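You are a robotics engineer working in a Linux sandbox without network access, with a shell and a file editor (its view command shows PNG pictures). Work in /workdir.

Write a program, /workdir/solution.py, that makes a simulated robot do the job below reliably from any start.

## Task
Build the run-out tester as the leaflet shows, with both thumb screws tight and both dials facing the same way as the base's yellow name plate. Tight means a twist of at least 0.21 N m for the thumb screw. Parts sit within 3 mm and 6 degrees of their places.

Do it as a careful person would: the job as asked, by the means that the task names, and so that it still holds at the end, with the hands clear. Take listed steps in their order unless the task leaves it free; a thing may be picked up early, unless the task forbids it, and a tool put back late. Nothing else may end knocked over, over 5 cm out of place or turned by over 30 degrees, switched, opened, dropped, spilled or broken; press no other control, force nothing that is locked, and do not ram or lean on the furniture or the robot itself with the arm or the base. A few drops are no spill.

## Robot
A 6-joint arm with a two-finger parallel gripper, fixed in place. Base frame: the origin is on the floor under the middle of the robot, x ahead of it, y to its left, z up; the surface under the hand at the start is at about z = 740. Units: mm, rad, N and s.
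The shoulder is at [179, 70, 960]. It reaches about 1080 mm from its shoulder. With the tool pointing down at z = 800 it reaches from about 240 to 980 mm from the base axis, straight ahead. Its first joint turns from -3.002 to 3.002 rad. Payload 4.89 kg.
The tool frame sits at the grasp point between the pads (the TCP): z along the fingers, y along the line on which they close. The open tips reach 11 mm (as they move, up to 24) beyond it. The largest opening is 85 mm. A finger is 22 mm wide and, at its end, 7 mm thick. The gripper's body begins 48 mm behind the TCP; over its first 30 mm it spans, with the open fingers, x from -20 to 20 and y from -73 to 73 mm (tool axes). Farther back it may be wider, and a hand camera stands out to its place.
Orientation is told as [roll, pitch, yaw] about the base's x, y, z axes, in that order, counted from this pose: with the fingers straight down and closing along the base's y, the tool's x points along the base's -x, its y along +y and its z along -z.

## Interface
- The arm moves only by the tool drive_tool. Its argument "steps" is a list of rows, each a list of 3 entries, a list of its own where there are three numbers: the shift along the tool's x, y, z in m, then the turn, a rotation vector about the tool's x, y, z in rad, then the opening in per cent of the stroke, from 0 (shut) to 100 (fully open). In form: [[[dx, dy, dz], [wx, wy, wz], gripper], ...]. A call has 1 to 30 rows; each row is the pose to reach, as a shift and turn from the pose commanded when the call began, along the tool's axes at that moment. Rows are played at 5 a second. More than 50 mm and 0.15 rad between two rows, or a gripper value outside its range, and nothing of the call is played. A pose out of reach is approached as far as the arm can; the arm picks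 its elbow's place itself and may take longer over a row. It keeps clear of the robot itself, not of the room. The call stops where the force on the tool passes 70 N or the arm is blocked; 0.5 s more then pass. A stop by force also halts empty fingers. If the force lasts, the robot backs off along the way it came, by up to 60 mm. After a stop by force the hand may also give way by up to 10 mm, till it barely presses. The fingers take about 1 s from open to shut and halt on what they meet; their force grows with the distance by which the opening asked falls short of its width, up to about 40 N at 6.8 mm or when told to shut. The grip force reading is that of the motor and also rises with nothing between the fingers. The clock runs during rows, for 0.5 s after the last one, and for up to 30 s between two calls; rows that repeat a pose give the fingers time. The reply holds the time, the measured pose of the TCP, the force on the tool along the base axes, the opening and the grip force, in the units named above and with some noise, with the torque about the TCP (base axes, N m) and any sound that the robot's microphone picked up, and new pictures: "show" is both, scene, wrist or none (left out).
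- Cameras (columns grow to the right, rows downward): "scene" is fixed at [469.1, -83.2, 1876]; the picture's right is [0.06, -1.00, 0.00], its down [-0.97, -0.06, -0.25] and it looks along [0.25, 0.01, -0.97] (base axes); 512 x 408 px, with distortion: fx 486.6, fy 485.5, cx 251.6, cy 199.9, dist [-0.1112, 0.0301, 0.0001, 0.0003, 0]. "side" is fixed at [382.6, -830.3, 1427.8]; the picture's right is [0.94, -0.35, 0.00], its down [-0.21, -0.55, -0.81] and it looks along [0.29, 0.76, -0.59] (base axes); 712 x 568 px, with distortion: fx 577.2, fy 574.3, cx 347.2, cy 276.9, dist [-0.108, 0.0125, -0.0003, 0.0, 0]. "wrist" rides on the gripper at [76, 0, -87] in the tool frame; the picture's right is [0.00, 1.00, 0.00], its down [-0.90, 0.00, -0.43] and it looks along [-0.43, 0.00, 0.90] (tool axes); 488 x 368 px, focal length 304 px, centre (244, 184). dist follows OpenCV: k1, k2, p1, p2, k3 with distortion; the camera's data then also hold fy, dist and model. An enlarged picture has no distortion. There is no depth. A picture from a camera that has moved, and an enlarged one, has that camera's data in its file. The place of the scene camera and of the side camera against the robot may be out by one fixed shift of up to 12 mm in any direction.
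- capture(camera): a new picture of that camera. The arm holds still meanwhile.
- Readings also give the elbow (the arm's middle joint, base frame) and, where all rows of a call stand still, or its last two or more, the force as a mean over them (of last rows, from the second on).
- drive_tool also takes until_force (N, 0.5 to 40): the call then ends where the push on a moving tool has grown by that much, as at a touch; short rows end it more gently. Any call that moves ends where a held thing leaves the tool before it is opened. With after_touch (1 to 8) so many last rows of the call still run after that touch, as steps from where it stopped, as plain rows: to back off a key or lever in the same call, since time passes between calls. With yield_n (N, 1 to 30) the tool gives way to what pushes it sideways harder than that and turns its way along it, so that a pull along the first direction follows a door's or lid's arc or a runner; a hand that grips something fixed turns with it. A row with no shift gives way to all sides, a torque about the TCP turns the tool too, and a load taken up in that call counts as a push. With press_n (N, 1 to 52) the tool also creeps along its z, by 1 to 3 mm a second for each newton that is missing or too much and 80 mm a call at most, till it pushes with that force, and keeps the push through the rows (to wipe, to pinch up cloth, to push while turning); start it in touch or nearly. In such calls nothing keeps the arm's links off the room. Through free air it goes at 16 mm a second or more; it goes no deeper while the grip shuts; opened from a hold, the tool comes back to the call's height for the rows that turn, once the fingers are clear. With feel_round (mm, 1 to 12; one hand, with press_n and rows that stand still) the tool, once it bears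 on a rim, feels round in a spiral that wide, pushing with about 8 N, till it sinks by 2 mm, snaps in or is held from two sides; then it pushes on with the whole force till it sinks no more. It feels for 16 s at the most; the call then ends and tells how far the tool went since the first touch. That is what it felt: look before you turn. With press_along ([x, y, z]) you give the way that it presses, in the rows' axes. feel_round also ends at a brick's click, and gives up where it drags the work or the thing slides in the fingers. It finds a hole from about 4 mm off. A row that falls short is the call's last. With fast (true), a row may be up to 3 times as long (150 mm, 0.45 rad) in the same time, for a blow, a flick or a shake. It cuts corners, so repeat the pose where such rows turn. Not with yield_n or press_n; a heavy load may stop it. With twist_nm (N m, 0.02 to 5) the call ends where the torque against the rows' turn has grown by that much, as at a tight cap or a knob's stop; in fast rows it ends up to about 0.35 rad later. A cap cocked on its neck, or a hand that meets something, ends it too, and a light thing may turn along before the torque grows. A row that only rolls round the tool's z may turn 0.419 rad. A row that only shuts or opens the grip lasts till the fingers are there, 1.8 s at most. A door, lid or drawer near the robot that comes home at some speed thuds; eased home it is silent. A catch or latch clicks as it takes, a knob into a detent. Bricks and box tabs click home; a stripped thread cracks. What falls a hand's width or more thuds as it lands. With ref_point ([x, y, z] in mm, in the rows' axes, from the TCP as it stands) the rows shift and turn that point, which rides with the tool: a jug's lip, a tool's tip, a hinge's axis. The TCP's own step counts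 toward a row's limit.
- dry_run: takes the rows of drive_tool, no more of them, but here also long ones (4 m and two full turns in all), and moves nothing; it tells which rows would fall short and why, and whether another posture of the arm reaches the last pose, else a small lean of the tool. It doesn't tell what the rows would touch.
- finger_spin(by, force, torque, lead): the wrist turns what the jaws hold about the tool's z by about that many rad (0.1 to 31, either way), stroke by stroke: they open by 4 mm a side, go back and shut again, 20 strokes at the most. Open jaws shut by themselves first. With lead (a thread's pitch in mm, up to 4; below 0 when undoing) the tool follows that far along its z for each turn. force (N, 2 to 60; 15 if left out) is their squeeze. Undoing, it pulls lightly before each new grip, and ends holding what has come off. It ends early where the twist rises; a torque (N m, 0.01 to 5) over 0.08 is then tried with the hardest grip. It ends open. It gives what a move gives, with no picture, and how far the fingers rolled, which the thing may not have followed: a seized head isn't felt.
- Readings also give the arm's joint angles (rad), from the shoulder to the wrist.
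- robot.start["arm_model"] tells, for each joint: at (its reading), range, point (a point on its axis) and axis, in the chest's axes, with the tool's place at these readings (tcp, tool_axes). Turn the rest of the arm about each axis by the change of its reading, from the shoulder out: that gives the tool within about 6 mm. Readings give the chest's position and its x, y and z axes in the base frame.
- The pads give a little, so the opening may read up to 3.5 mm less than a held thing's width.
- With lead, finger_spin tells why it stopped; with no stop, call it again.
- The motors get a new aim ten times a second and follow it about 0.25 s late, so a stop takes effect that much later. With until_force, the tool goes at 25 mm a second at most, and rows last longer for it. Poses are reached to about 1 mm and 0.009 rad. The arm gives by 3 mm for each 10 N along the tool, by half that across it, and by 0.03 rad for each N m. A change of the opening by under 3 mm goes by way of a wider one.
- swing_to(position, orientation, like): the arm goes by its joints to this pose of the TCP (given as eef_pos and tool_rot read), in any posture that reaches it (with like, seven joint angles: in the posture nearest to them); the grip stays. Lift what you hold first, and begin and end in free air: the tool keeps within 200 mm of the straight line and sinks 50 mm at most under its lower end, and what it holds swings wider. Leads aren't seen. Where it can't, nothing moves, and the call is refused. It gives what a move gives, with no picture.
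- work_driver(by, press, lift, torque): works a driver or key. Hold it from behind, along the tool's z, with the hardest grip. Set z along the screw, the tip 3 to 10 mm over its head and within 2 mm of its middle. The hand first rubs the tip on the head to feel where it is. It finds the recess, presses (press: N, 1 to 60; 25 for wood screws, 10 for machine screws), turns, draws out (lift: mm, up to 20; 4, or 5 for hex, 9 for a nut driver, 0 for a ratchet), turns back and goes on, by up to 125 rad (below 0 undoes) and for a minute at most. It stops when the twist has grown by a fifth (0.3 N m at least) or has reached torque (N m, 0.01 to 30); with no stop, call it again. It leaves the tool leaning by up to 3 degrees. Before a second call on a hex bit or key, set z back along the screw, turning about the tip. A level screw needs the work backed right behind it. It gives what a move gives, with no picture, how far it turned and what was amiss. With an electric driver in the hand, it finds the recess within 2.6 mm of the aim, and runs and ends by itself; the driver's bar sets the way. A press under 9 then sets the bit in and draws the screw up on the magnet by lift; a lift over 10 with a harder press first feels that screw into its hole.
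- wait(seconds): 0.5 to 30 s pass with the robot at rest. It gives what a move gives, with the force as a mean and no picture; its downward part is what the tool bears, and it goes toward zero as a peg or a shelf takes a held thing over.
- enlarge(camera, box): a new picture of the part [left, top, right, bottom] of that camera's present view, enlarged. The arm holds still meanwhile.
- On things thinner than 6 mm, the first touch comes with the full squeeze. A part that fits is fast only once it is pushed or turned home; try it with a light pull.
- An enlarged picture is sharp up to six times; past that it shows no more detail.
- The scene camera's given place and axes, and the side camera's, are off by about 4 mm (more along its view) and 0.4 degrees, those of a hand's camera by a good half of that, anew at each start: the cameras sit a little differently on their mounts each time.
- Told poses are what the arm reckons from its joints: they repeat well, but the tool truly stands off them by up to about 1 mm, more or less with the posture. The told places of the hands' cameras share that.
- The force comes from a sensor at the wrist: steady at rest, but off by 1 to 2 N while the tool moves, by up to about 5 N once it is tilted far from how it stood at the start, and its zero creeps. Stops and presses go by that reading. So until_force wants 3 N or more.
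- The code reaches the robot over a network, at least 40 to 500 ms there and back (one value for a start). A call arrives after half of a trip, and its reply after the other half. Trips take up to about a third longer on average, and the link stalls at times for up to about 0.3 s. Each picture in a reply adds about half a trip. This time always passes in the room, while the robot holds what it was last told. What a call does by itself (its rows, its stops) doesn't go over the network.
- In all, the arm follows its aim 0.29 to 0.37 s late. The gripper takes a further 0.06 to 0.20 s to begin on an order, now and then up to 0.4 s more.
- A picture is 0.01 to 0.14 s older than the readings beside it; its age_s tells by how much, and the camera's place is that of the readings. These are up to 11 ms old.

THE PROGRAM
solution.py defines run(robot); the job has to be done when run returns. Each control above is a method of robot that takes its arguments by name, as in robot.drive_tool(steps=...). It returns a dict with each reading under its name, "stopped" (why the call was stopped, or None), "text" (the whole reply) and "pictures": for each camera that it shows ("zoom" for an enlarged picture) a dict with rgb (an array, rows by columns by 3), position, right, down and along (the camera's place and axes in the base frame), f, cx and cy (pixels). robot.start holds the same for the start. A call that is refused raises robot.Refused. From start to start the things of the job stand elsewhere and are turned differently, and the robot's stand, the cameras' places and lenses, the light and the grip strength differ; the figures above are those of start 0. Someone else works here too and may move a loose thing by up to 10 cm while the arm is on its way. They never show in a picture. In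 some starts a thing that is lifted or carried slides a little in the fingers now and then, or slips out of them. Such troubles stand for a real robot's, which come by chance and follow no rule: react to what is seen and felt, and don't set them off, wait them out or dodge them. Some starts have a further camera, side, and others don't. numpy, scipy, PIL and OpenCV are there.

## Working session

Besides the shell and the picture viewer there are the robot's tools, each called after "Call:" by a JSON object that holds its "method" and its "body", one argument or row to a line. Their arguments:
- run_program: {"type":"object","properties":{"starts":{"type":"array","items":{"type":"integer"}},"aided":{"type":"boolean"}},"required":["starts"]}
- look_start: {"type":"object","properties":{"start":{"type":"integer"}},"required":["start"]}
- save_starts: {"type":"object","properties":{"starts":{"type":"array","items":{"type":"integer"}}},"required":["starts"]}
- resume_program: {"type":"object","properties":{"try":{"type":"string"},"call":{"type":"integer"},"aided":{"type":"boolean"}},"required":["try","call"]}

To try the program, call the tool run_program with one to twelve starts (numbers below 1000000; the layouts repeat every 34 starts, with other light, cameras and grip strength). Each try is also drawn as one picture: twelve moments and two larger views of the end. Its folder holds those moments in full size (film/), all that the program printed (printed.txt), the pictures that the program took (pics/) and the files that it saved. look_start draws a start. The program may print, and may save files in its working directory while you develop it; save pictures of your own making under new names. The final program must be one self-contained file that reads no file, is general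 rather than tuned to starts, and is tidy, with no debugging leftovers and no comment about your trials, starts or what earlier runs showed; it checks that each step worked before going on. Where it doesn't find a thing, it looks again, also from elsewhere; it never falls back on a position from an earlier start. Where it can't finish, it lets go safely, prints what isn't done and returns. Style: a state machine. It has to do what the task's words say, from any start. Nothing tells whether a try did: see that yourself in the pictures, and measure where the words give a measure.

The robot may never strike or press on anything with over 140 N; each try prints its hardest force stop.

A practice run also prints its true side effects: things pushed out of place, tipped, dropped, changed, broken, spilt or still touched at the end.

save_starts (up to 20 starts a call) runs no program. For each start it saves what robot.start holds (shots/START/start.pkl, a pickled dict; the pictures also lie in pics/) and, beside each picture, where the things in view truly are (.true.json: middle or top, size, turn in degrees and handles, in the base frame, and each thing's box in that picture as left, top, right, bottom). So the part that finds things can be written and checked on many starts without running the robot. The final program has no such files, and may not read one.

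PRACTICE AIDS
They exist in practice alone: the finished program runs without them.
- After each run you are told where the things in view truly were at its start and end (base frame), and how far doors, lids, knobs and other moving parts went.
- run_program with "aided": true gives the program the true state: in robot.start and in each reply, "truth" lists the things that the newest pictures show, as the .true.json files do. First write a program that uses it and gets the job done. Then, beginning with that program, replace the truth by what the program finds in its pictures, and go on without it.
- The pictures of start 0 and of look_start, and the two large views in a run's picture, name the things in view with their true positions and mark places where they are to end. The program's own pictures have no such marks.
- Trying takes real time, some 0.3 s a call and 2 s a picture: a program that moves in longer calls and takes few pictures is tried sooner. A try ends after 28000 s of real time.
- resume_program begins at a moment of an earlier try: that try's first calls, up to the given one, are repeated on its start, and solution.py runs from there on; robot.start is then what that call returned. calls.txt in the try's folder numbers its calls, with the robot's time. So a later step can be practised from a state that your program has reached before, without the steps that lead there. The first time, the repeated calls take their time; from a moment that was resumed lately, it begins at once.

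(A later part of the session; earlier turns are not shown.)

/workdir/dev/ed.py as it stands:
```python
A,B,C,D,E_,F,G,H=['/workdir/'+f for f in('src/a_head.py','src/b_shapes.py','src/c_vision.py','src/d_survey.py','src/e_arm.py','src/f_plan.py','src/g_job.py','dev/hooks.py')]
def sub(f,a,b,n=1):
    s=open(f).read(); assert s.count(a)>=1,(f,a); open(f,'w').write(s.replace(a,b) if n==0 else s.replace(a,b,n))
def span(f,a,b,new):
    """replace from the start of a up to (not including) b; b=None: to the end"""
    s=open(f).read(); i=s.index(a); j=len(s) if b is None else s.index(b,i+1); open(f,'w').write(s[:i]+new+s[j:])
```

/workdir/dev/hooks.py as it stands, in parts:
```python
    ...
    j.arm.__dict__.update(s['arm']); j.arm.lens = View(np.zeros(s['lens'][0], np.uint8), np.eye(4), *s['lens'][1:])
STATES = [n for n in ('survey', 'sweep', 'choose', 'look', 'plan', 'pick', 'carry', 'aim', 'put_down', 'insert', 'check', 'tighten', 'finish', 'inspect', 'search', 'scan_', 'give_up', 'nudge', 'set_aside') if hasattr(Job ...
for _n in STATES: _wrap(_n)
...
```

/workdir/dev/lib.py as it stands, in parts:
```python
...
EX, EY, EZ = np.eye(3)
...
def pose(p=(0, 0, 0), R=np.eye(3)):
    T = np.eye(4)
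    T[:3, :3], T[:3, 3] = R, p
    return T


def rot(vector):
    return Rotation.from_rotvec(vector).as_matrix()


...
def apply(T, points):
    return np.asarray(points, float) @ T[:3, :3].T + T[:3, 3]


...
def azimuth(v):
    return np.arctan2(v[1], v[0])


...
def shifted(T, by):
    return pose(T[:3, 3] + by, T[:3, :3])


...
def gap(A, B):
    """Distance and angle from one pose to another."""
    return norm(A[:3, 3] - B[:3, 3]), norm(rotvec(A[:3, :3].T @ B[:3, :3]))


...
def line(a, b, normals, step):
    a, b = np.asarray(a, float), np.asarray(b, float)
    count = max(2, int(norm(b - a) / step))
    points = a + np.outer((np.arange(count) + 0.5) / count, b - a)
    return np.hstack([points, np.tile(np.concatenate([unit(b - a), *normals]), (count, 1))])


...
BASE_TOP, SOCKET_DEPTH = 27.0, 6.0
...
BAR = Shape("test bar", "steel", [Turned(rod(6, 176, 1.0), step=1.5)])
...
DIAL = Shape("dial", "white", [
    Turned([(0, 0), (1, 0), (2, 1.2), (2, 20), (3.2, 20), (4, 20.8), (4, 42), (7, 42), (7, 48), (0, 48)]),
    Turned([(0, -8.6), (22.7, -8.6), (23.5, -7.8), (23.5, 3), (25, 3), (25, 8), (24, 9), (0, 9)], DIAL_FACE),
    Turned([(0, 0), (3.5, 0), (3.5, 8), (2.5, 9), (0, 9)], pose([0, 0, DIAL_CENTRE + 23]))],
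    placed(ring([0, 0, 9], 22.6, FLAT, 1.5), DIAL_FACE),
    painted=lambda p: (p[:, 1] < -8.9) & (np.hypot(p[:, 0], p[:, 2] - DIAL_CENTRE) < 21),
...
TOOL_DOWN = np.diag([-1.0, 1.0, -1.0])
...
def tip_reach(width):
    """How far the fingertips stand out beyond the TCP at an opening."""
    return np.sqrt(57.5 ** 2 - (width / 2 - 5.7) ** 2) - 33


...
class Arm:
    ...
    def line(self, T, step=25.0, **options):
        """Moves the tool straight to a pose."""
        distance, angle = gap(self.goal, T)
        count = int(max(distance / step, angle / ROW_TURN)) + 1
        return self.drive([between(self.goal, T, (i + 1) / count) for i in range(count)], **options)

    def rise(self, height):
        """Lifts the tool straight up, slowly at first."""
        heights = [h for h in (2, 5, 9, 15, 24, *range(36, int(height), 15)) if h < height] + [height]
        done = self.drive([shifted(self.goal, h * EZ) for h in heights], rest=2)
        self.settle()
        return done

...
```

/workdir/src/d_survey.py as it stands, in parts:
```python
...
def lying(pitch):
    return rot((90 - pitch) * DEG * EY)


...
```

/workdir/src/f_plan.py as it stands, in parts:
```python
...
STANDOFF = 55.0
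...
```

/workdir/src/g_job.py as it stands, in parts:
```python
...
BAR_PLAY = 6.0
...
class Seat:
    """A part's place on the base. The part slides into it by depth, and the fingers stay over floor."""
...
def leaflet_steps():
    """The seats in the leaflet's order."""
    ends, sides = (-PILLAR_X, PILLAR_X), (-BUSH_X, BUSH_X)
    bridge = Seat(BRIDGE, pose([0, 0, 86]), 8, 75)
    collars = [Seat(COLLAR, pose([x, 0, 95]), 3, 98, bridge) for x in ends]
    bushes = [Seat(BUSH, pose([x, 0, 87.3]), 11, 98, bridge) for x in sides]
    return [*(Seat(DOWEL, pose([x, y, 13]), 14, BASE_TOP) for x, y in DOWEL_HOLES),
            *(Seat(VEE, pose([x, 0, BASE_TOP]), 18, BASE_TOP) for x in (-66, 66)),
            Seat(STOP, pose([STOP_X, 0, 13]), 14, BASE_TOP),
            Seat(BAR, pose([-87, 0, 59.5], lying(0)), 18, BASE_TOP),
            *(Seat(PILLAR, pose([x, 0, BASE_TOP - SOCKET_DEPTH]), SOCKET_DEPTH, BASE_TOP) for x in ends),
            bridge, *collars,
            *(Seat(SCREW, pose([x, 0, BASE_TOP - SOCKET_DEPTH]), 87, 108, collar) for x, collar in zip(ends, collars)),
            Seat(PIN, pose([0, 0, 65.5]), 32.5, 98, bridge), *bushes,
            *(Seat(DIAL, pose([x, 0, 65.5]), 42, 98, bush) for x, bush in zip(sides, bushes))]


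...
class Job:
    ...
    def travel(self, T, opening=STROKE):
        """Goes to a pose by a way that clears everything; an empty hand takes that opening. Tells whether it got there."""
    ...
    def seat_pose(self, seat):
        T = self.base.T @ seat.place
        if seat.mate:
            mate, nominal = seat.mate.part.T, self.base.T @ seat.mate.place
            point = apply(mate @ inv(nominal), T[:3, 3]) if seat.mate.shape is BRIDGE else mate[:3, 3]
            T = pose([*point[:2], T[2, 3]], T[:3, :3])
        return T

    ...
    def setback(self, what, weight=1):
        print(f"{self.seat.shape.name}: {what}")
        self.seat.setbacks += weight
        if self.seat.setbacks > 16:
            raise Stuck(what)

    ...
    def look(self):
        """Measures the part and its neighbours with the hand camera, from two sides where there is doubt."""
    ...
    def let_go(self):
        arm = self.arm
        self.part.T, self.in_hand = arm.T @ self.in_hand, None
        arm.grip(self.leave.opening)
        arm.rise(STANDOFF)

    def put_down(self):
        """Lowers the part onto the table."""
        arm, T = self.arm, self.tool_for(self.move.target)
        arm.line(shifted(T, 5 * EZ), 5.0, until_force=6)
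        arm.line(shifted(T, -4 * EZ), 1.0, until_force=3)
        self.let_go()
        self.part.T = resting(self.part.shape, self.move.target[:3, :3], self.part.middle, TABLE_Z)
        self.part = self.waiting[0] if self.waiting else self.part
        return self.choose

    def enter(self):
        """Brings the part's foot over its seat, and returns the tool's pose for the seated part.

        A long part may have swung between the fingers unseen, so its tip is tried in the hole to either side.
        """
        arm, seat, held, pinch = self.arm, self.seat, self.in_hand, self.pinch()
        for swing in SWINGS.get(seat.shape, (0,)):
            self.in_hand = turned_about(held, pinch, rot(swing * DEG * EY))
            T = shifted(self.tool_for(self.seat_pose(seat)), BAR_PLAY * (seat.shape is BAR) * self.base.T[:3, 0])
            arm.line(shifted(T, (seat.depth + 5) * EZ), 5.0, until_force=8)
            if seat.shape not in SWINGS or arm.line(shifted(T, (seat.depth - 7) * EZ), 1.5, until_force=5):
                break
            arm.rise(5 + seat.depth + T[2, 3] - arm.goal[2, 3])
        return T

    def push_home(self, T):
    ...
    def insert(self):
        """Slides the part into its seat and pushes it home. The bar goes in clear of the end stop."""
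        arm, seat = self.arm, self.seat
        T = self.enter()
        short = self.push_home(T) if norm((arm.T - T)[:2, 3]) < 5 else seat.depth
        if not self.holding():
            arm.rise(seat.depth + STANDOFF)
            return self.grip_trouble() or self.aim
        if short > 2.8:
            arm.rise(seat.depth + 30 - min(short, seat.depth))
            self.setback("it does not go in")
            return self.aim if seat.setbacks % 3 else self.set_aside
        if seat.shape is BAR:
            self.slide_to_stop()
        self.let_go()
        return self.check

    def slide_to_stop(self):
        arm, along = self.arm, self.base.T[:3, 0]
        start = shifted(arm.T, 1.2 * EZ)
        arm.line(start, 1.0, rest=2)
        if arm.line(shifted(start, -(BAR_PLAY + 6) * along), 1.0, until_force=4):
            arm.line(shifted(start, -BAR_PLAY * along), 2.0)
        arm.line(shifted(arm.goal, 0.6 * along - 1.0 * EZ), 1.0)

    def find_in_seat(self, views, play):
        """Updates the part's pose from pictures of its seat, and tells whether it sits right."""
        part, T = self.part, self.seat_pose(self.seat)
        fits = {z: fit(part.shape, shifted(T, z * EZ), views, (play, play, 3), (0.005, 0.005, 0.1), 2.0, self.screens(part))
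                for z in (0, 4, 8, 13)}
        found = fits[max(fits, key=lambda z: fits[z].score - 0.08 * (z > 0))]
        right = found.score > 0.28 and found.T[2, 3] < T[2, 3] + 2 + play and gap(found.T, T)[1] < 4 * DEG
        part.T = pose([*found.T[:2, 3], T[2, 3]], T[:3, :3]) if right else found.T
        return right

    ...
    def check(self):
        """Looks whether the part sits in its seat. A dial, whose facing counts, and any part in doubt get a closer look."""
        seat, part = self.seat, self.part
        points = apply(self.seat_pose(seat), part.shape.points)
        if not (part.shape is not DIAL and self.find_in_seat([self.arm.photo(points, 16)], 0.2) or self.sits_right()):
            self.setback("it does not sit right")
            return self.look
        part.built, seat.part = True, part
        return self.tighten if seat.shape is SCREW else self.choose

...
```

```bash
cd /workdir; cat src/f_plan.py
```

```text
# ---------------------------------------------------------------- choosing grasps and ways

STANDOFF = 55.0
MOST_TILT = 60 * DEG
LINK_RADIUS = 62.0
USUAL_MARGIN, LEAST_MARGIN = 2.2, 1.2


def on_axis(low, high):
    return spaced((0, 0, low), (0, 0, high), 1.0)


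def on_face(a, b):
    return np.array(list(product(*(spaced(p, q, 2.5) for p, q in zip(a, b)))))


# Where a part can be gripped: the points between the pads, the line of closing, the width, and spots with their costs.
GRIPS = {
    DOWEL: [(on_axis(1.5, 30.5), EY, 12, {(0, 0, 26): 0, (0, 0, 29.5): 0.1})],
    BAR: [(on_axis(1, 175), EY, 12, {(0, 0, 88 + z): abs(z) / 25 for z in (0, -18, 18, -36, 36, -65, 65)})],
    STOP: [(on_axis(14, 57), EY, 16, {(0, 0, 49): 0, (0, 0, 35): 0.3})],
    PILLAR: [(on_axis(1.5, 64.5), EY, 26, {(0, 0, 54): 0, (0, 0, 38): 0.3})],
    COLLAR: [(on_axis(3.7, 12.3), EY, 26, {(0, 0, 9): 0})],
    BUSH: [(on_axis(11, 19.3), EY, 20, {(0, 0, 16): 0})],
    PIN: [(on_axis(34.5, 54), EY, 20, {(0, 0, 46): 0})],
    SCREW: [(on_axis(99.7, 111.3), EY, 29.6, {(0, 0, 105.5): 0}), (on_axis(20, 92), EY, 8, {(0, 0, 76): 1.5})],
    VEE: [(on_face((0, -12, 2), (0, 12, 24)), EX, 24, {(0, 0, 20): 0}),
          (on_face((-11, 0, 2), (11, 0, 33)), EY, 62, {(0, 0, 24): 0.5})],
    BRIDGE: [(on_face((-90, 0, 0.5), (90, 0, 11.5)), EY, 29.6, {(x, 0, 7): abs(x) / 15 for x in (0, -20, 20, -45, 45)})],
    DIAL: [(spaced((0, -8, DIAL_CENTRE), (0, 6, DIAL_CENTRE), 1.0), rot(a * DEG * EY) @ EX, 50, {(0, -3, DIAL_CENTRE): abs(a) / 100})
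           for a in (0, -20, 20, -40, 40, -60, 60)],
}
for part in (DOWEL, STOP, PILLAR, COLLAR, BUSH, PIN):
    GRIPS[part].append((on_face(part.middle - [4, 4, 0], part.middle + [4, 4, 0]), EZ, part.high[2], {tuple(part.middle): 2}))


@lru_cache(None)
def grasps_of(shape):
    """The grasps of a part: the tool's poses in the part's frame, their widths and their costs."""
    spots = np.array(list(product((0, -3, 3, -6, 6, -8, 8), np.arange(2.5, 8, 0.5) if shape is DOWEL else (2.5, 4, 5.5, 7))))
    spots = np.vstack([spots, list(product((0, -3, 3, -6, 6), (9, 12)))])
    poses, widths, costs = [], [], []
    for contact, closing, width, anchors in GRIPS[shape]:
        ideal = min(16, norm(np.ptp(contact, axis=0)))
        angles, start = ([0], EX) if closing is EZ else (np.arange(0, 360, 7.5), unit(closing * closing[2] - EZ))
        for (anchor, extra), sign, angle in product(anchors.items(), (1,) if shape.round else (1, -1), angles):
            y = sign * closing
            z = rot(angle * DEG * y) @ start
            R = np.c_[np.cross(y, z), y, z]
            local = (contact[norm(contact - anchor) < 30] - anchor) @ R
            for x, depth in spots:
                inside = np.minimum(11 - abs(local[:, 0] + x), depth - local[:, 2])
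                length = norm(np.ptp(local[inside > 0.5], axis=0)) if inside.max() > 2.6 else 0
                if length >= min(4.5, 0.75 * ideal):
                    poses.append(pose(anchor - R @ [x, 0, tip_reach(width) - depth], R))
                    widths.append(width)
                    costs.append(extra + 3 * max(0, 1 - inside.max() / 8) + 3 * max(0, 1 - length / ideal)
                                 + 0.03 * abs(x) + 0.01 * abs(depth - 9))
    return np.array(poses), np.array(widths), np.array(costs)


def blindness(grasps):
    """The cost of each grasp for hiding the part's foot behind the fingers or putting it out of the hand camera's view."""
    foot = -np.einsum("gji,gj->gi", grasps[:, :3, :3], grasps[:, :3, 3])
    angle = np.arctan2(76 - foot[:, 0], foot[:, 2] + 87) / DEG
    return np.clip((angle - 33) / 8, 0, 1) * np.clip(norm(foot) - 25, 0, None) / 12 + 0.2 * np.clip(3 - angle, 0, None)


def twins(shape, T):
    """The poses in which a part looks as it does in this one."""
    if shape.round:
        level = unit(np.cross(EZ, T[:3, 2])) if abs(T[2, 2]) < 0.9 else T[:3, 1]
        T = T @ turn(np.arctan2(-level @ T[:3, 0], level @ T[:3, 1]) * EZ)
    poses = [T @ turn(a * DEG * EZ) for a in range(0, 360, 10 if shape.round else 180 if shape in (VEE, BRIDGE) else 360)]
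    if shape in (DOWEL, BAR):
        poses += [P @ pose(2 * shape.middle, UPTURNED) for P in poses]
    return np.array(poses)


def same_place(shape, A, B):
    return cKDTree(apply(A, shape.points)).query(apply(B, shape.points))[0].max() < 4


def box_distances(points, boxes):
    """For each point, the distance to the nearest box."""
    outside = np.maximum(np.maximum(boxes[:, None, 0] - points, points - boxes[:, None, 1]), 0)
    return np.sqrt(np.einsum("ijk,ijk->ij", outside, outside).min(0))


def hand_distances(points, T, width):
    local = (points - T[:3, 3]) @ T[:3, :3]
    local[:, 1] = abs(local[:, 1])
    return box_distances(local, hand_boxes(width))


def hand_lowest(T, width, boxes=slice(None)):
    """The height of the hand's lowest corner, for one pose or many."""
    b = hand_boxes(width)[boxes]
    up = T[..., 2, :3] * np.where((T[..., 2, 1:2] > 0) & (EY > 0), -1, 1)
    return T[..., 2, 3] + (up @ b.mean(1).T - abs(up) @ (b[:, 1] - b[:, 0]).T / 2).min(-1)


class Room:
    """The things on the table as points from which the fingers keep a margin."""

    def __init__(self, linkage, things, margin=USUAL_MARGIN):
        self.linkage, self.things, self.margin = linkage, things, margin
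        self.points = np.vstack([np.zeros((1, 3))] + [t.points for t in things])
        self.owners = np.concatenate([[0]] + [np.full(len(t.shape.points), i + 1) for i, t in enumerate(things)])
        self.coarse = np.unique(np.floor(self.points / 7), axis=0, return_index=True)[1]
        self.tree = cKDTree(self.points[self.coarse])

    def admits(self, poses, opening, part):
        """A quick test of many tool poses at a part: whether the fingers' edges keep out of the things beside it."""
        edges = np.array([(x, side * y, high[2]) for (low, high), side in product(hand_boxes(opening)[:3], (-1, 1))
                          for x, y in product((low[0], 0, high[0]), (low[1], high[1]))])
        free, tree = np.ones(len(poses), bool), cKDTree(part.points)
        for thing in self.things:
            if norm(thing.middle - part.middle) < thing.shape.radius + part.shape.radius + 30 and \
                    np.isfinite(tree.query(thing.points[::3], distance_upper_bound=30)[0]).any():
                local = inv(thing.T) @ poses[free]
                points = edges @ local[:, :3, :3].transpose(0, 2, 1) + local[:, None, :3, 3]
                free[free] = ~thing.shape.inside(points, 0.7 * self.margin).any(1)
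        return free

    def link_clearance(self, q, width):
        """How far the arm's links are from all things, and the arm from itself. The forearm needs extra room over the table."""
        (T, links), shoulder, side = self.linkage.chain(q), self.linkage.shoulder, SIDESTEP * plane_axes(q[0])[1]
        corners = np.array([shoulder - 160 * EZ, shoulder, shoulder + side, links[7] + side, links[7]])
        upper_arm = np.linspace(corners[:-1], corners[1:], 12).reshape(-1, 3)
        things = min(self.tree.query(links)[0].min(), links[:12, 2].min() - TABLE_Z - 45, links[:, 2].min() - TABLE_Z)
        mast = norm(np.vstack([upper_arm, links])[:, :2] - MAST).min()
        return min(things - LINK_RADIUS, mast - 76, hand_distances(upper_arm, T, width).min() - 88)

    def clearance(self, q, width, held=None):
        """How far arm, hand and held thing (shape, pose in the tool) are from all things, and how high the lowest of them is."""
        T = self.linkage.chain(q)[0]
        near = self.tree.data[self.tree.query_ball_point(T[:3, 3], 230)]
        clear, low = hand_distances(near, T, width).min(initial=100), hand_lowest(T, width)
        if held:
            points = apply(T @ held[1], held[0].points[::7])
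            clear, low = min(clear, self.tree.query(points)[0].min()), min(low, points[:, 2].min())
        return min(clear, self.link_clearance(q, width), low - TABLE_Z), low - TABLE_Z

    def raised(self, q, height):
        angle = height / max(norm((self.linkage.chain(q)[0][:3, 3] - self.linkage.shoulder)[:2]), 400)
        return np.clip(q - angle * np.array([0, 1, 0, 1, 0, 0]), JOINT_LOW, JOINT_HIGH)

    def rows(self, knots):
        """Postures along a way through these, a row apart, with a gentle start and end."""
        fine = np.vstack([knots[:1]] + [spaced(a, b, 0.01)[1:] for a, b in zip(knots, knots[1:])] + [knots[-1:]])
        T = self.linkage.chain(fine)[0]
        turns = np.linalg.norm(np.diff(T[:, :3, :3], axis=0), axis=(1, 2)) / np.sqrt(2)
        way = np.r_[0, np.cumsum(np.maximum(norm(np.diff(T[:, :3, 3], axis=0)) / ROW_SHIFT, turns / ROW_TURN) + 1e-9)]
        speeds = np.minimum(1, 0.35 * np.minimum(*(np.arange(1, int(way[-1]) + 4)[::k] for k in (1, -1))))
        at = np.cumsum(speeds) / speeds.sum() * way[-1]
        return np.stack([np.interp(at, way, joint) for joint in fine.T], 1)

    def route(self, start, end, width, held=None):
        """Tool poses of a way between two postures that rises clear of everything, or None."""
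        if not np.isfinite(end).all():
            return None
        ends = [(self.linkage.chain(q)[0][:3, 3], *self.clearance(q, width, held)) for q in (start, end)]
        best, best_poses = -np.inf, None
        for lifts in sorted(product((0, 70, 150, 260), repeat=2), key=sum):
            postures = self.rows([start, self.raised(start, lifts[0]), self.raised(end, lifts[1]), end])
            poses, slack = self.linkage.chain(postures)[0], 0
            for q, T in zip(postures, poses):
                clear, low = self.clearance(q, width, held)
                wanted = np.min([(30, 100)] + [(c - 3 + 0.25 * d, h - 6 + 0.4 * d)
                                               for p, c, h in ends for d in [norm((T[:3, 3] - p)[:2])]], 0)
                slack = min(slack, clear - wanted[0], (low - wanted[1]) / 3)
                if clear < min(6, ends[0][1] - 1, ends[1][1] - 1) or slack < best:
                    slack = -np.inf
                    break
            if slack > best:
                best, best_poses = slack, poses
            if best >= 0:
                break
        return best_poses

    def viewpoint(self, target, distance, slant, mount, q, width, avoid):
        """A tool pose from which the camera sees a point at about that slant, and not along the directions to avoid."""
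        sights = [-EZ] + [np.sin(s) * heading(a) - np.cos(s) * EZ
                          for s, a in product(np.arange(10, 51, 10) * DEG, np.arange(0, 360, 20) * DEG)]
        options = []
        for sight in sights:
            eye = target - distance * sight
            along = np.clip((self.tree.data - target) @ -sight, 25, distance)
            hidden = np.clip(1 - norm(self.tree.data - target + along[:, None] * sight).min() / 22, 0, 1)
            cost = 3 * abs(angle_between(sight, -EZ) - slant) + 5 * hidden
            cost += sum(6 * max(0, 35 * DEG - angle_between(sight, other)) for other in avoid)
            poses = np.array([pose(eye, align(EZ, sight) @ rot(a * DEG * EZ)) @ inv(mount) for a in range(0, 360, 20)])
            options += [(cost + 0.2 * norm(p - q) + max(0, 0.9 + T[2, 2]), T, p) for T, p in zip(poses, self.linkage.joints(poses))
                        if np.isfinite(p[0]) and -T[2, 2] > np.cos(MOST_TILT)]
        return next((T for _, T, p in sorted(options, key=lambda o: o[0]) if self.clearance(p, width)[0] > 30), None)


@dataclass
class Stance:
    """The tool's pose and opening where it takes or leaves a part."""
    cost: float
    T: np.ndarray
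    opening: float


class Site:
    """A part in a pose, and how well the hand can get at it there with each grasp.

    plays are the openings beyond the part's width, with their costs. The fingers must stay
    over the floor, and the hand must be able to rise by so much. misses are tool poses to keep
    away from, and aimed tells that the camera has to see the part's foot.
    """

    def __init__(self, room, shape, T, plays, floor=TABLE_Z, rise=STANDOFF, misses=(), aimed=False):
        self.room, self.shape, self.T, self.plays, self.rise = room, shape, T, plays, rise
        self.grasps, self.widths, _ = grasps_of(shape)
        self.twins, self.stances, self.trials = twins(shape, T), {}, 0
        up = np.einsum("sj,gj->gs", self.twins[:, 2, :3], -self.grasps[:, :3, 2])
        g, s = np.nonzero(up > np.cos(MOST_TILT))
        poses = self.twins[s] @ self.grasps[g]
        over = np.zeros(len(g))
        for width in np.unique(self.widths):
            mine = self.widths[g] == width
            over[mine] = np.min([hand_lowest(poses[mine], w, slice(2)) - floor for w in (width, width + max(plays))]
                                + [hand_lowest(poses[mine], width, slice(2, None)) - TABLE_Z - 6], 0)
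            over[mine] *= room.admits(poses[mine], width + min(plays), Thing(shape, T))
        g, s, poses, over = (a[over > 1.0] for a in (g, s, poses, over))
        q, above = room.linkage.joints(poses), room.linkage.joints(poses + pose(rise * EZ) - np.eye(4))
        cost = (1.5 * (np.arccos(np.minimum(up[g, s], 1)) / MOST_TILT) ** 2 + 0.6 * np.clip(3 - over, 0, None)
                + 3 * np.clip(0.5 - np.minimum(q[:, 2], above[:, 2]), 0, None) + 0.04 * q[:, 5] ** 2 + 3 * abs(poses[:, 2, 1]))
        for miss in misses:
            cost += 3 * ((norm((poses - miss)[:, :3, 3]) < 12) & (abs(poses[:, :3, 1] @ miss[:3, 1]) > 0.93))
        cost += blindness(self.grasps)[g] if aimed else 0
        self.bounds = np.full(up.shape, np.inf)
        self.bounds[g, s] = np.nan_to_num(cost, nan=np.inf)
        self.least = self.bounds.min(1)
        far = norm(room.points - apply(T, shape.middle)) - shape.radius
        keep = far < 45
        keep[room.coarse] |= far[room.coarse] < 170
        self.points, self.owners = room.points[keep], room.owners[keep]
        self.starts = np.unique(self.owners, return_index=True)[1]
        self.allowance = np.clip((far[keep] - 30) / 10, 0, 4) + 3 * np.array([0] + [t.shape is LEAFLET for t in room.things])[self.owners]
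        self.own = apply(T, shape.points)

    def crowding(self, T, opening):
        """The cost of the hand's nearness to other things on its way down to a pose."""
        self.trials += 1
        nearest = np.full(len(self.starts), np.inf)
        for rise in (0, 14, 34):
            above = shifted(T, rise * EZ)
            if len(self.starts):
                nearest = np.minimum(nearest, np.minimum.reduceat(hand_distances(self.points, above, opening) - self.allowance, self.starts))
            if nearest.min(initial=9) < self.room.margin or hand_distances(self.own, above, opening).min() < 1.5:
                return np.inf
        if any(self.room.link_clearance(q, opening) < 6 for q in self.room.linkage.joints(np.array([T, shifted(T, self.rise * EZ)]))):
            return np.inf
        return 2 * (np.clip((8 - nearest) / 5.5, 0, None) ** 2).sum()

    def stance(self, g):
        """The best way to stand at the part with grasp number g."""
        if g not in self.stances:
            best = Stance(np.inf, None, 0)
            if hand_distances(self.shape.points, self.grasps[g], self.widths[g] + 1.2).min() > 0.2:
                for s, (play, extra) in product(np.argsort(self.bounds[g]), self.plays.items()):
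                    if self.bounds[g, s] + extra < best.cost - 0.1:
                        T, opening = self.twins[s] @ self.grasps[g], min(self.widths[g] + play, STROKE)
                        best = min(best, Stance(self.bounds[g, s] + extra + self.crowding(T, opening), T, opening), key=lambda o: o.cost)
            self.stances[g] = best
        return self.stances[g]


TAKING, LEAVING = {16: 0, 10: 0.5, 6: 1.5}, {10: 0, 6: 0.4}


@dataclass
class Move:
    """One grasp that takes a part from one site to another."""
    cost: float
    grasp: int
    width: float
    take: Stance
    source: np.ndarray
    target: np.ndarray
    aside: bool = False


def best_move(source, target, patience=4000):
    """The cheapest move between two sites that a bounded search finds, or None."""
    own = grasps_of(source.shape)[2]
    bounds, best = own + source.least + target.least, None
    limit = source.trials + target.trials + patience
    order = np.argsort(bounds + np.random.default_rng(0).exponential(0.25, len(bounds)) * (bounds > bounds.min() + 0.3))
    for g in order[np.isfinite(bounds[order])]:
        if source.trials + target.trials > limit:
            break
        if bounds[g] < (best.cost - 0.2 if best else np.inf) and np.isfinite(source.stance(g).cost):
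            cost = own[g] + source.stance(g).cost + target.stance(g).cost
            if cost < (best.cost if best else np.inf):
                best = Move(cost, g, source.widths[g], source.stance(g), source.T, target.T)
                limit = min(limit, source.trials + target.trials + patience // 4)
    return best


def staging_poses(room, table, shape, R, span=360):
    """For each turn of a part about the vertical, from this rotation on, its pose on the handiest spot with room round it."""
    grid = np.array([(x, y, TABLE_Z) for x, y in product(range(400, 900, 20), range(-560, 500, 20))])
    far = abs(norm((grid - room.linkage.shoulder)[:, :2]) - 560)
    rim = np.vstack([spaced(a, b, 10) for a, b in zip(table, np.roll(table, 1, 0))])
    taken = cKDTree(np.vstack([room.tree.data, rim])[:, :2])
    inside = np.array([cv2.pointPolygonTest(table[:, :2].astype(np.float32), p[:2], False) > 0 for p in grid])
    for angle in range(0, span, 30):
        T = resting(shape, rot(angle * DEG * EZ) @ R, (0, 0), TABLE_Z)
        footprint = np.unique(np.rint(apply(T, shape.points)[:, :2] / 20), axis=0) * 20
        space = taken.query(grid[:, None, :2] + footprint)[0].min(1) * inside
        best = np.argmin(np.clip(120 - space, 0, None) + 0.25 * far + 1000 * (space < 40))
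        if space[best] >= 40:
            yield shifted(T, grid[best] * [1, 1, 0])


def staging_move(source, target, table):
    """The cheapest move to a free spot from which the target, if there is one, can be reached. Its cost is that of both.

    Failing that, it is a move to a spot where the part is easier to handle.
    """
    room, shape, options = source.room, source.shape, []
    for kind in range(1 if shape in (SCREW, BAR, BRIDGE, DIAL) else 2):
        for T in staging_poses(room, table, shape, *RESTS[shape][kind][:2]):
            site = Site(room, shape, T, LEAVING)
            move = best_move(source, site, 300)
            if move and move.cost + 2 * kind < min((m.cost for m in options), default=np.inf) - 1.5:
                onward = target and best_move(site, target, 300)
                rest = onward.cost if onward else 15 + 3 * angle_between(T[:3, 2], EZ) if target else 0
                options.append(replace(move, aside=True, cost=move.cost + rest + 2 * kind + 1))
    return cheapest(options)


def cheapest(moves):
    return min(filter(None, moves), key=lambda m: m.cost, default=None)


def first_touches(points, way, box):
    """How far a box, given in the points' frame, goes along a way before it meets each of them."""
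    crossings = (points[..., None, :] - box) / (way + 1e-9)
    enter, leave = crossings.min(-2).max(-1), crossings.max(-2).min(-1)
    return np.where(enter < leave, enter, np.inf)


def pushing_poses(part, way):
    """Tool poses from which the shut fingertips are about to push a part that way, and their costs."""
    side, points = np.cross(EZ, way), part.points[part.shape.normals @ (way @ part.T[:3, :3]) < -0.2]
    centre, floor, tip = part.points.mean(0), part.points[:, 2].min(), tip_reach(0)
    span, points = max(7, abs((points - centre) @ side).max() - 8), points[::len(points) // 500 + 1]
    offsets, heights = np.array(list(product(spaced(-span, span, max(3.5, span / 4)), (2.5, 6, 9)))).T
    boxes, poses, costs = [np.array([low * (1, 0, 1) - high * EY, high]) for low, high in hand_boxes(0)[:2]], [], []
    for yaw, lean, tilt in product(np.arange(0, 360, 90) * DEG, np.arange(-45, 46, 15) * DEG, np.arange(-30, 31, 15) * DEG):
        R = rot(lean * side) @ rot(tilt * way) @ rot((azimuth(way) + yaw) * EZ) @ TOOL_DOWN
        at = centre - tip * R[:, 2] + np.outer(offsets, side)
        at[:, 2] = floor + heights - hand_lowest(pose(R=R), 0)
        grazes, hits = (np.minimum(*(first_touches((points - at[:, None]) @ R, way @ R, box + [[inset], [-inset]]) for box in boxes))
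                        for inset in (-0.5, 1.5))
        for p, offset, graze, hit, touch in zip(at, offsets, grazes.min(1), hits.min(1), points[grazes.argmin(1)]):
            if hit < graze + 8:
                poses.append(pose(p + (graze - 2) * way, R))
                costs.append(lean ** 2 + 2 * tilt ** 2 + abs(offset) / span + 0.12 * (touch[2] - floor))
    return np.array(poses), np.array(costs)


def best_push(room, part, table, misses):
    """The tool's poses before and after a push that gives a part more room or brings it within reach, or None."""
    points, shoulder, options = part.points[::5], room.linkage.shoulder, []
    fixed = Room(room.linkage, [t for t in room.things if t.built or t.shape not in GRIPS])

    def ease(shift):
        space = np.minimum(fixed.tree.query(points + shift)[0], room.tree.query(points + shift)[0] + 12)
        rim = cv2.pointPolygonTest(table[:, :2].astype(np.float32), (part.middle + shift)[:2], True)
        return np.minimum(space, 30).mean() - 0.4 * max(0, norm((part.middle + shift - shoulder)[:2]) - 880) - max(0, 50 - rim)

    for way in map(heading, np.arange(0, 360, 15) * DEG):
        free = next((s for s in range(2, 60, 2) if sunk_share(points + s * way, room.things, 0.5) > sunk_share(points, room.things, 0.5)), 60)
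        gain, distance = max((ease(s * way) - ease(0) - 0.05 * s, s) for s in range(0, free, 2))
        if gain > 1:
            poses, costs = pushing_poses(part, way)
            ends = poses + pose((distance + 4) * way) - np.eye(4)
            reached = [np.isfinite(room.linkage.joints(P)[:, 0]) for P in (poses, ends, poses + pose(30 * EZ) - np.eye(4))]
            good = np.all(reached, 0) & room.admits(poses, 0, part)
            options += [(cost - 3 * np.log(gain), T, end) for cost, T, end in zip(costs[good], poses[good], ends[good])]
    near = room.points[norm(room.points - part.middle) < part.shape.radius + 200]
    for _, T, end in sorted(options, key=lambda o: o[0])[:1500]:
        descent = [shifted(T, rise * EZ) for rise in (0, 14, 30)]
        if (all(gap(T, miss)[0] > 8 for miss in misses) and all(hand_distances(part.points, P, 0).min() > 1.5 for P in descent)
                and all(hand_distances(near, P, 0).min(initial=9) > room.margin for P in (*descent, between(T, end, 0.5), end))
                and room.link_clearance(room.linkage.joints(T), 0) > 6):
            return T, end
    return None
```

```bash
cd /workdir/dev; cat > /tmp/e1.py <<'EOF'
from ed import *
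sub(G,"Seat(BAR, pose([-87, 0, 59.5], lying(0)), 18, BASE_TOP)","Seat(BAR, pose([-88, 0, 59.5], lying(0)), 18, BASE_TOP)")
span(G,"        if seat.shape is BAR:\n            self.slide_to_stop()","    def find_in_seat",'''        self.let_go()
        return self.slide_bar if seat.shape is BAR else self.check

    def slide_bar(self):
        """Pushes the bar along its vees up to the end stop, with the side of the shut fingers."""
        arm, along = self.arm, self.base.T[:3, 0]
        point = apply(self.seat_pose(self.seat), BAR.high[2] * EZ) + 10.7 * along + (tip_reach(0) - 5) * EZ
        ends = [pose(point, rot((azimuth(along) + a) * EZ) @ TOOL_DOWN) for a in (0, np.pi)]
        for end in sorted(ends, key=lambda T: gap(T, arm.T)[1]):
            start = shifted(end, (BAR_PLAY + 16) * along)
            if self.travel(shifted(start, 30 * EZ), 0):
                pushed = arm.line(start, 5.0, until_force=6) and (arm.line(end, 2.0, until_force=6) or gap(arm.T, end)[0] < 2)
                arm.line(shifted(arm.goal, 4 * along), 2.0, rest=0)
                arm.rise(STANDOFF)
                if pushed:
                    return self.check
        self.setback("it does not slide up to the stop")
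        return self.look

''')
sub(G,'''A dial, whose facing counts, and any part in doubt get a closer look."""''','''The bar, a dial and any part in doubt get a closer look."""''')
sub(G,"if not (part.shape is not DIAL and self.find_in_seat","if not (part.shape not in (BAR, DIAL) and self.find_in_seat")
sub(H,"'nudge', 'set_aside')","'nudge', 'set_aside', 'slide_bar')")
EOF
python3 /tmp/e1.py 2>&1 || (cp /tmp/e1.py ./e1.py; python3 e1.py; rm e1.py); grep -n "def lying" -A4 ../src/d_survey.py; grep -n "slide_bar" ../src/g_job.py
```

```text
Traceback (most recent call last):
  File "/tmp/e1.py", line 1, in <module>
    from ed import *
ModuleNotFoundError: No module named 'ed'
149:def lying(pitch):
150-    return rot((90 - pitch) * DEG * EY)
151-
152-
153-UPRIGHT, UPTURNED = np.eye(3), rot(np.pi * EX)
622:        return self.slide_bar if seat.shape is BAR else self.check
624:    def slide_bar(self):
```

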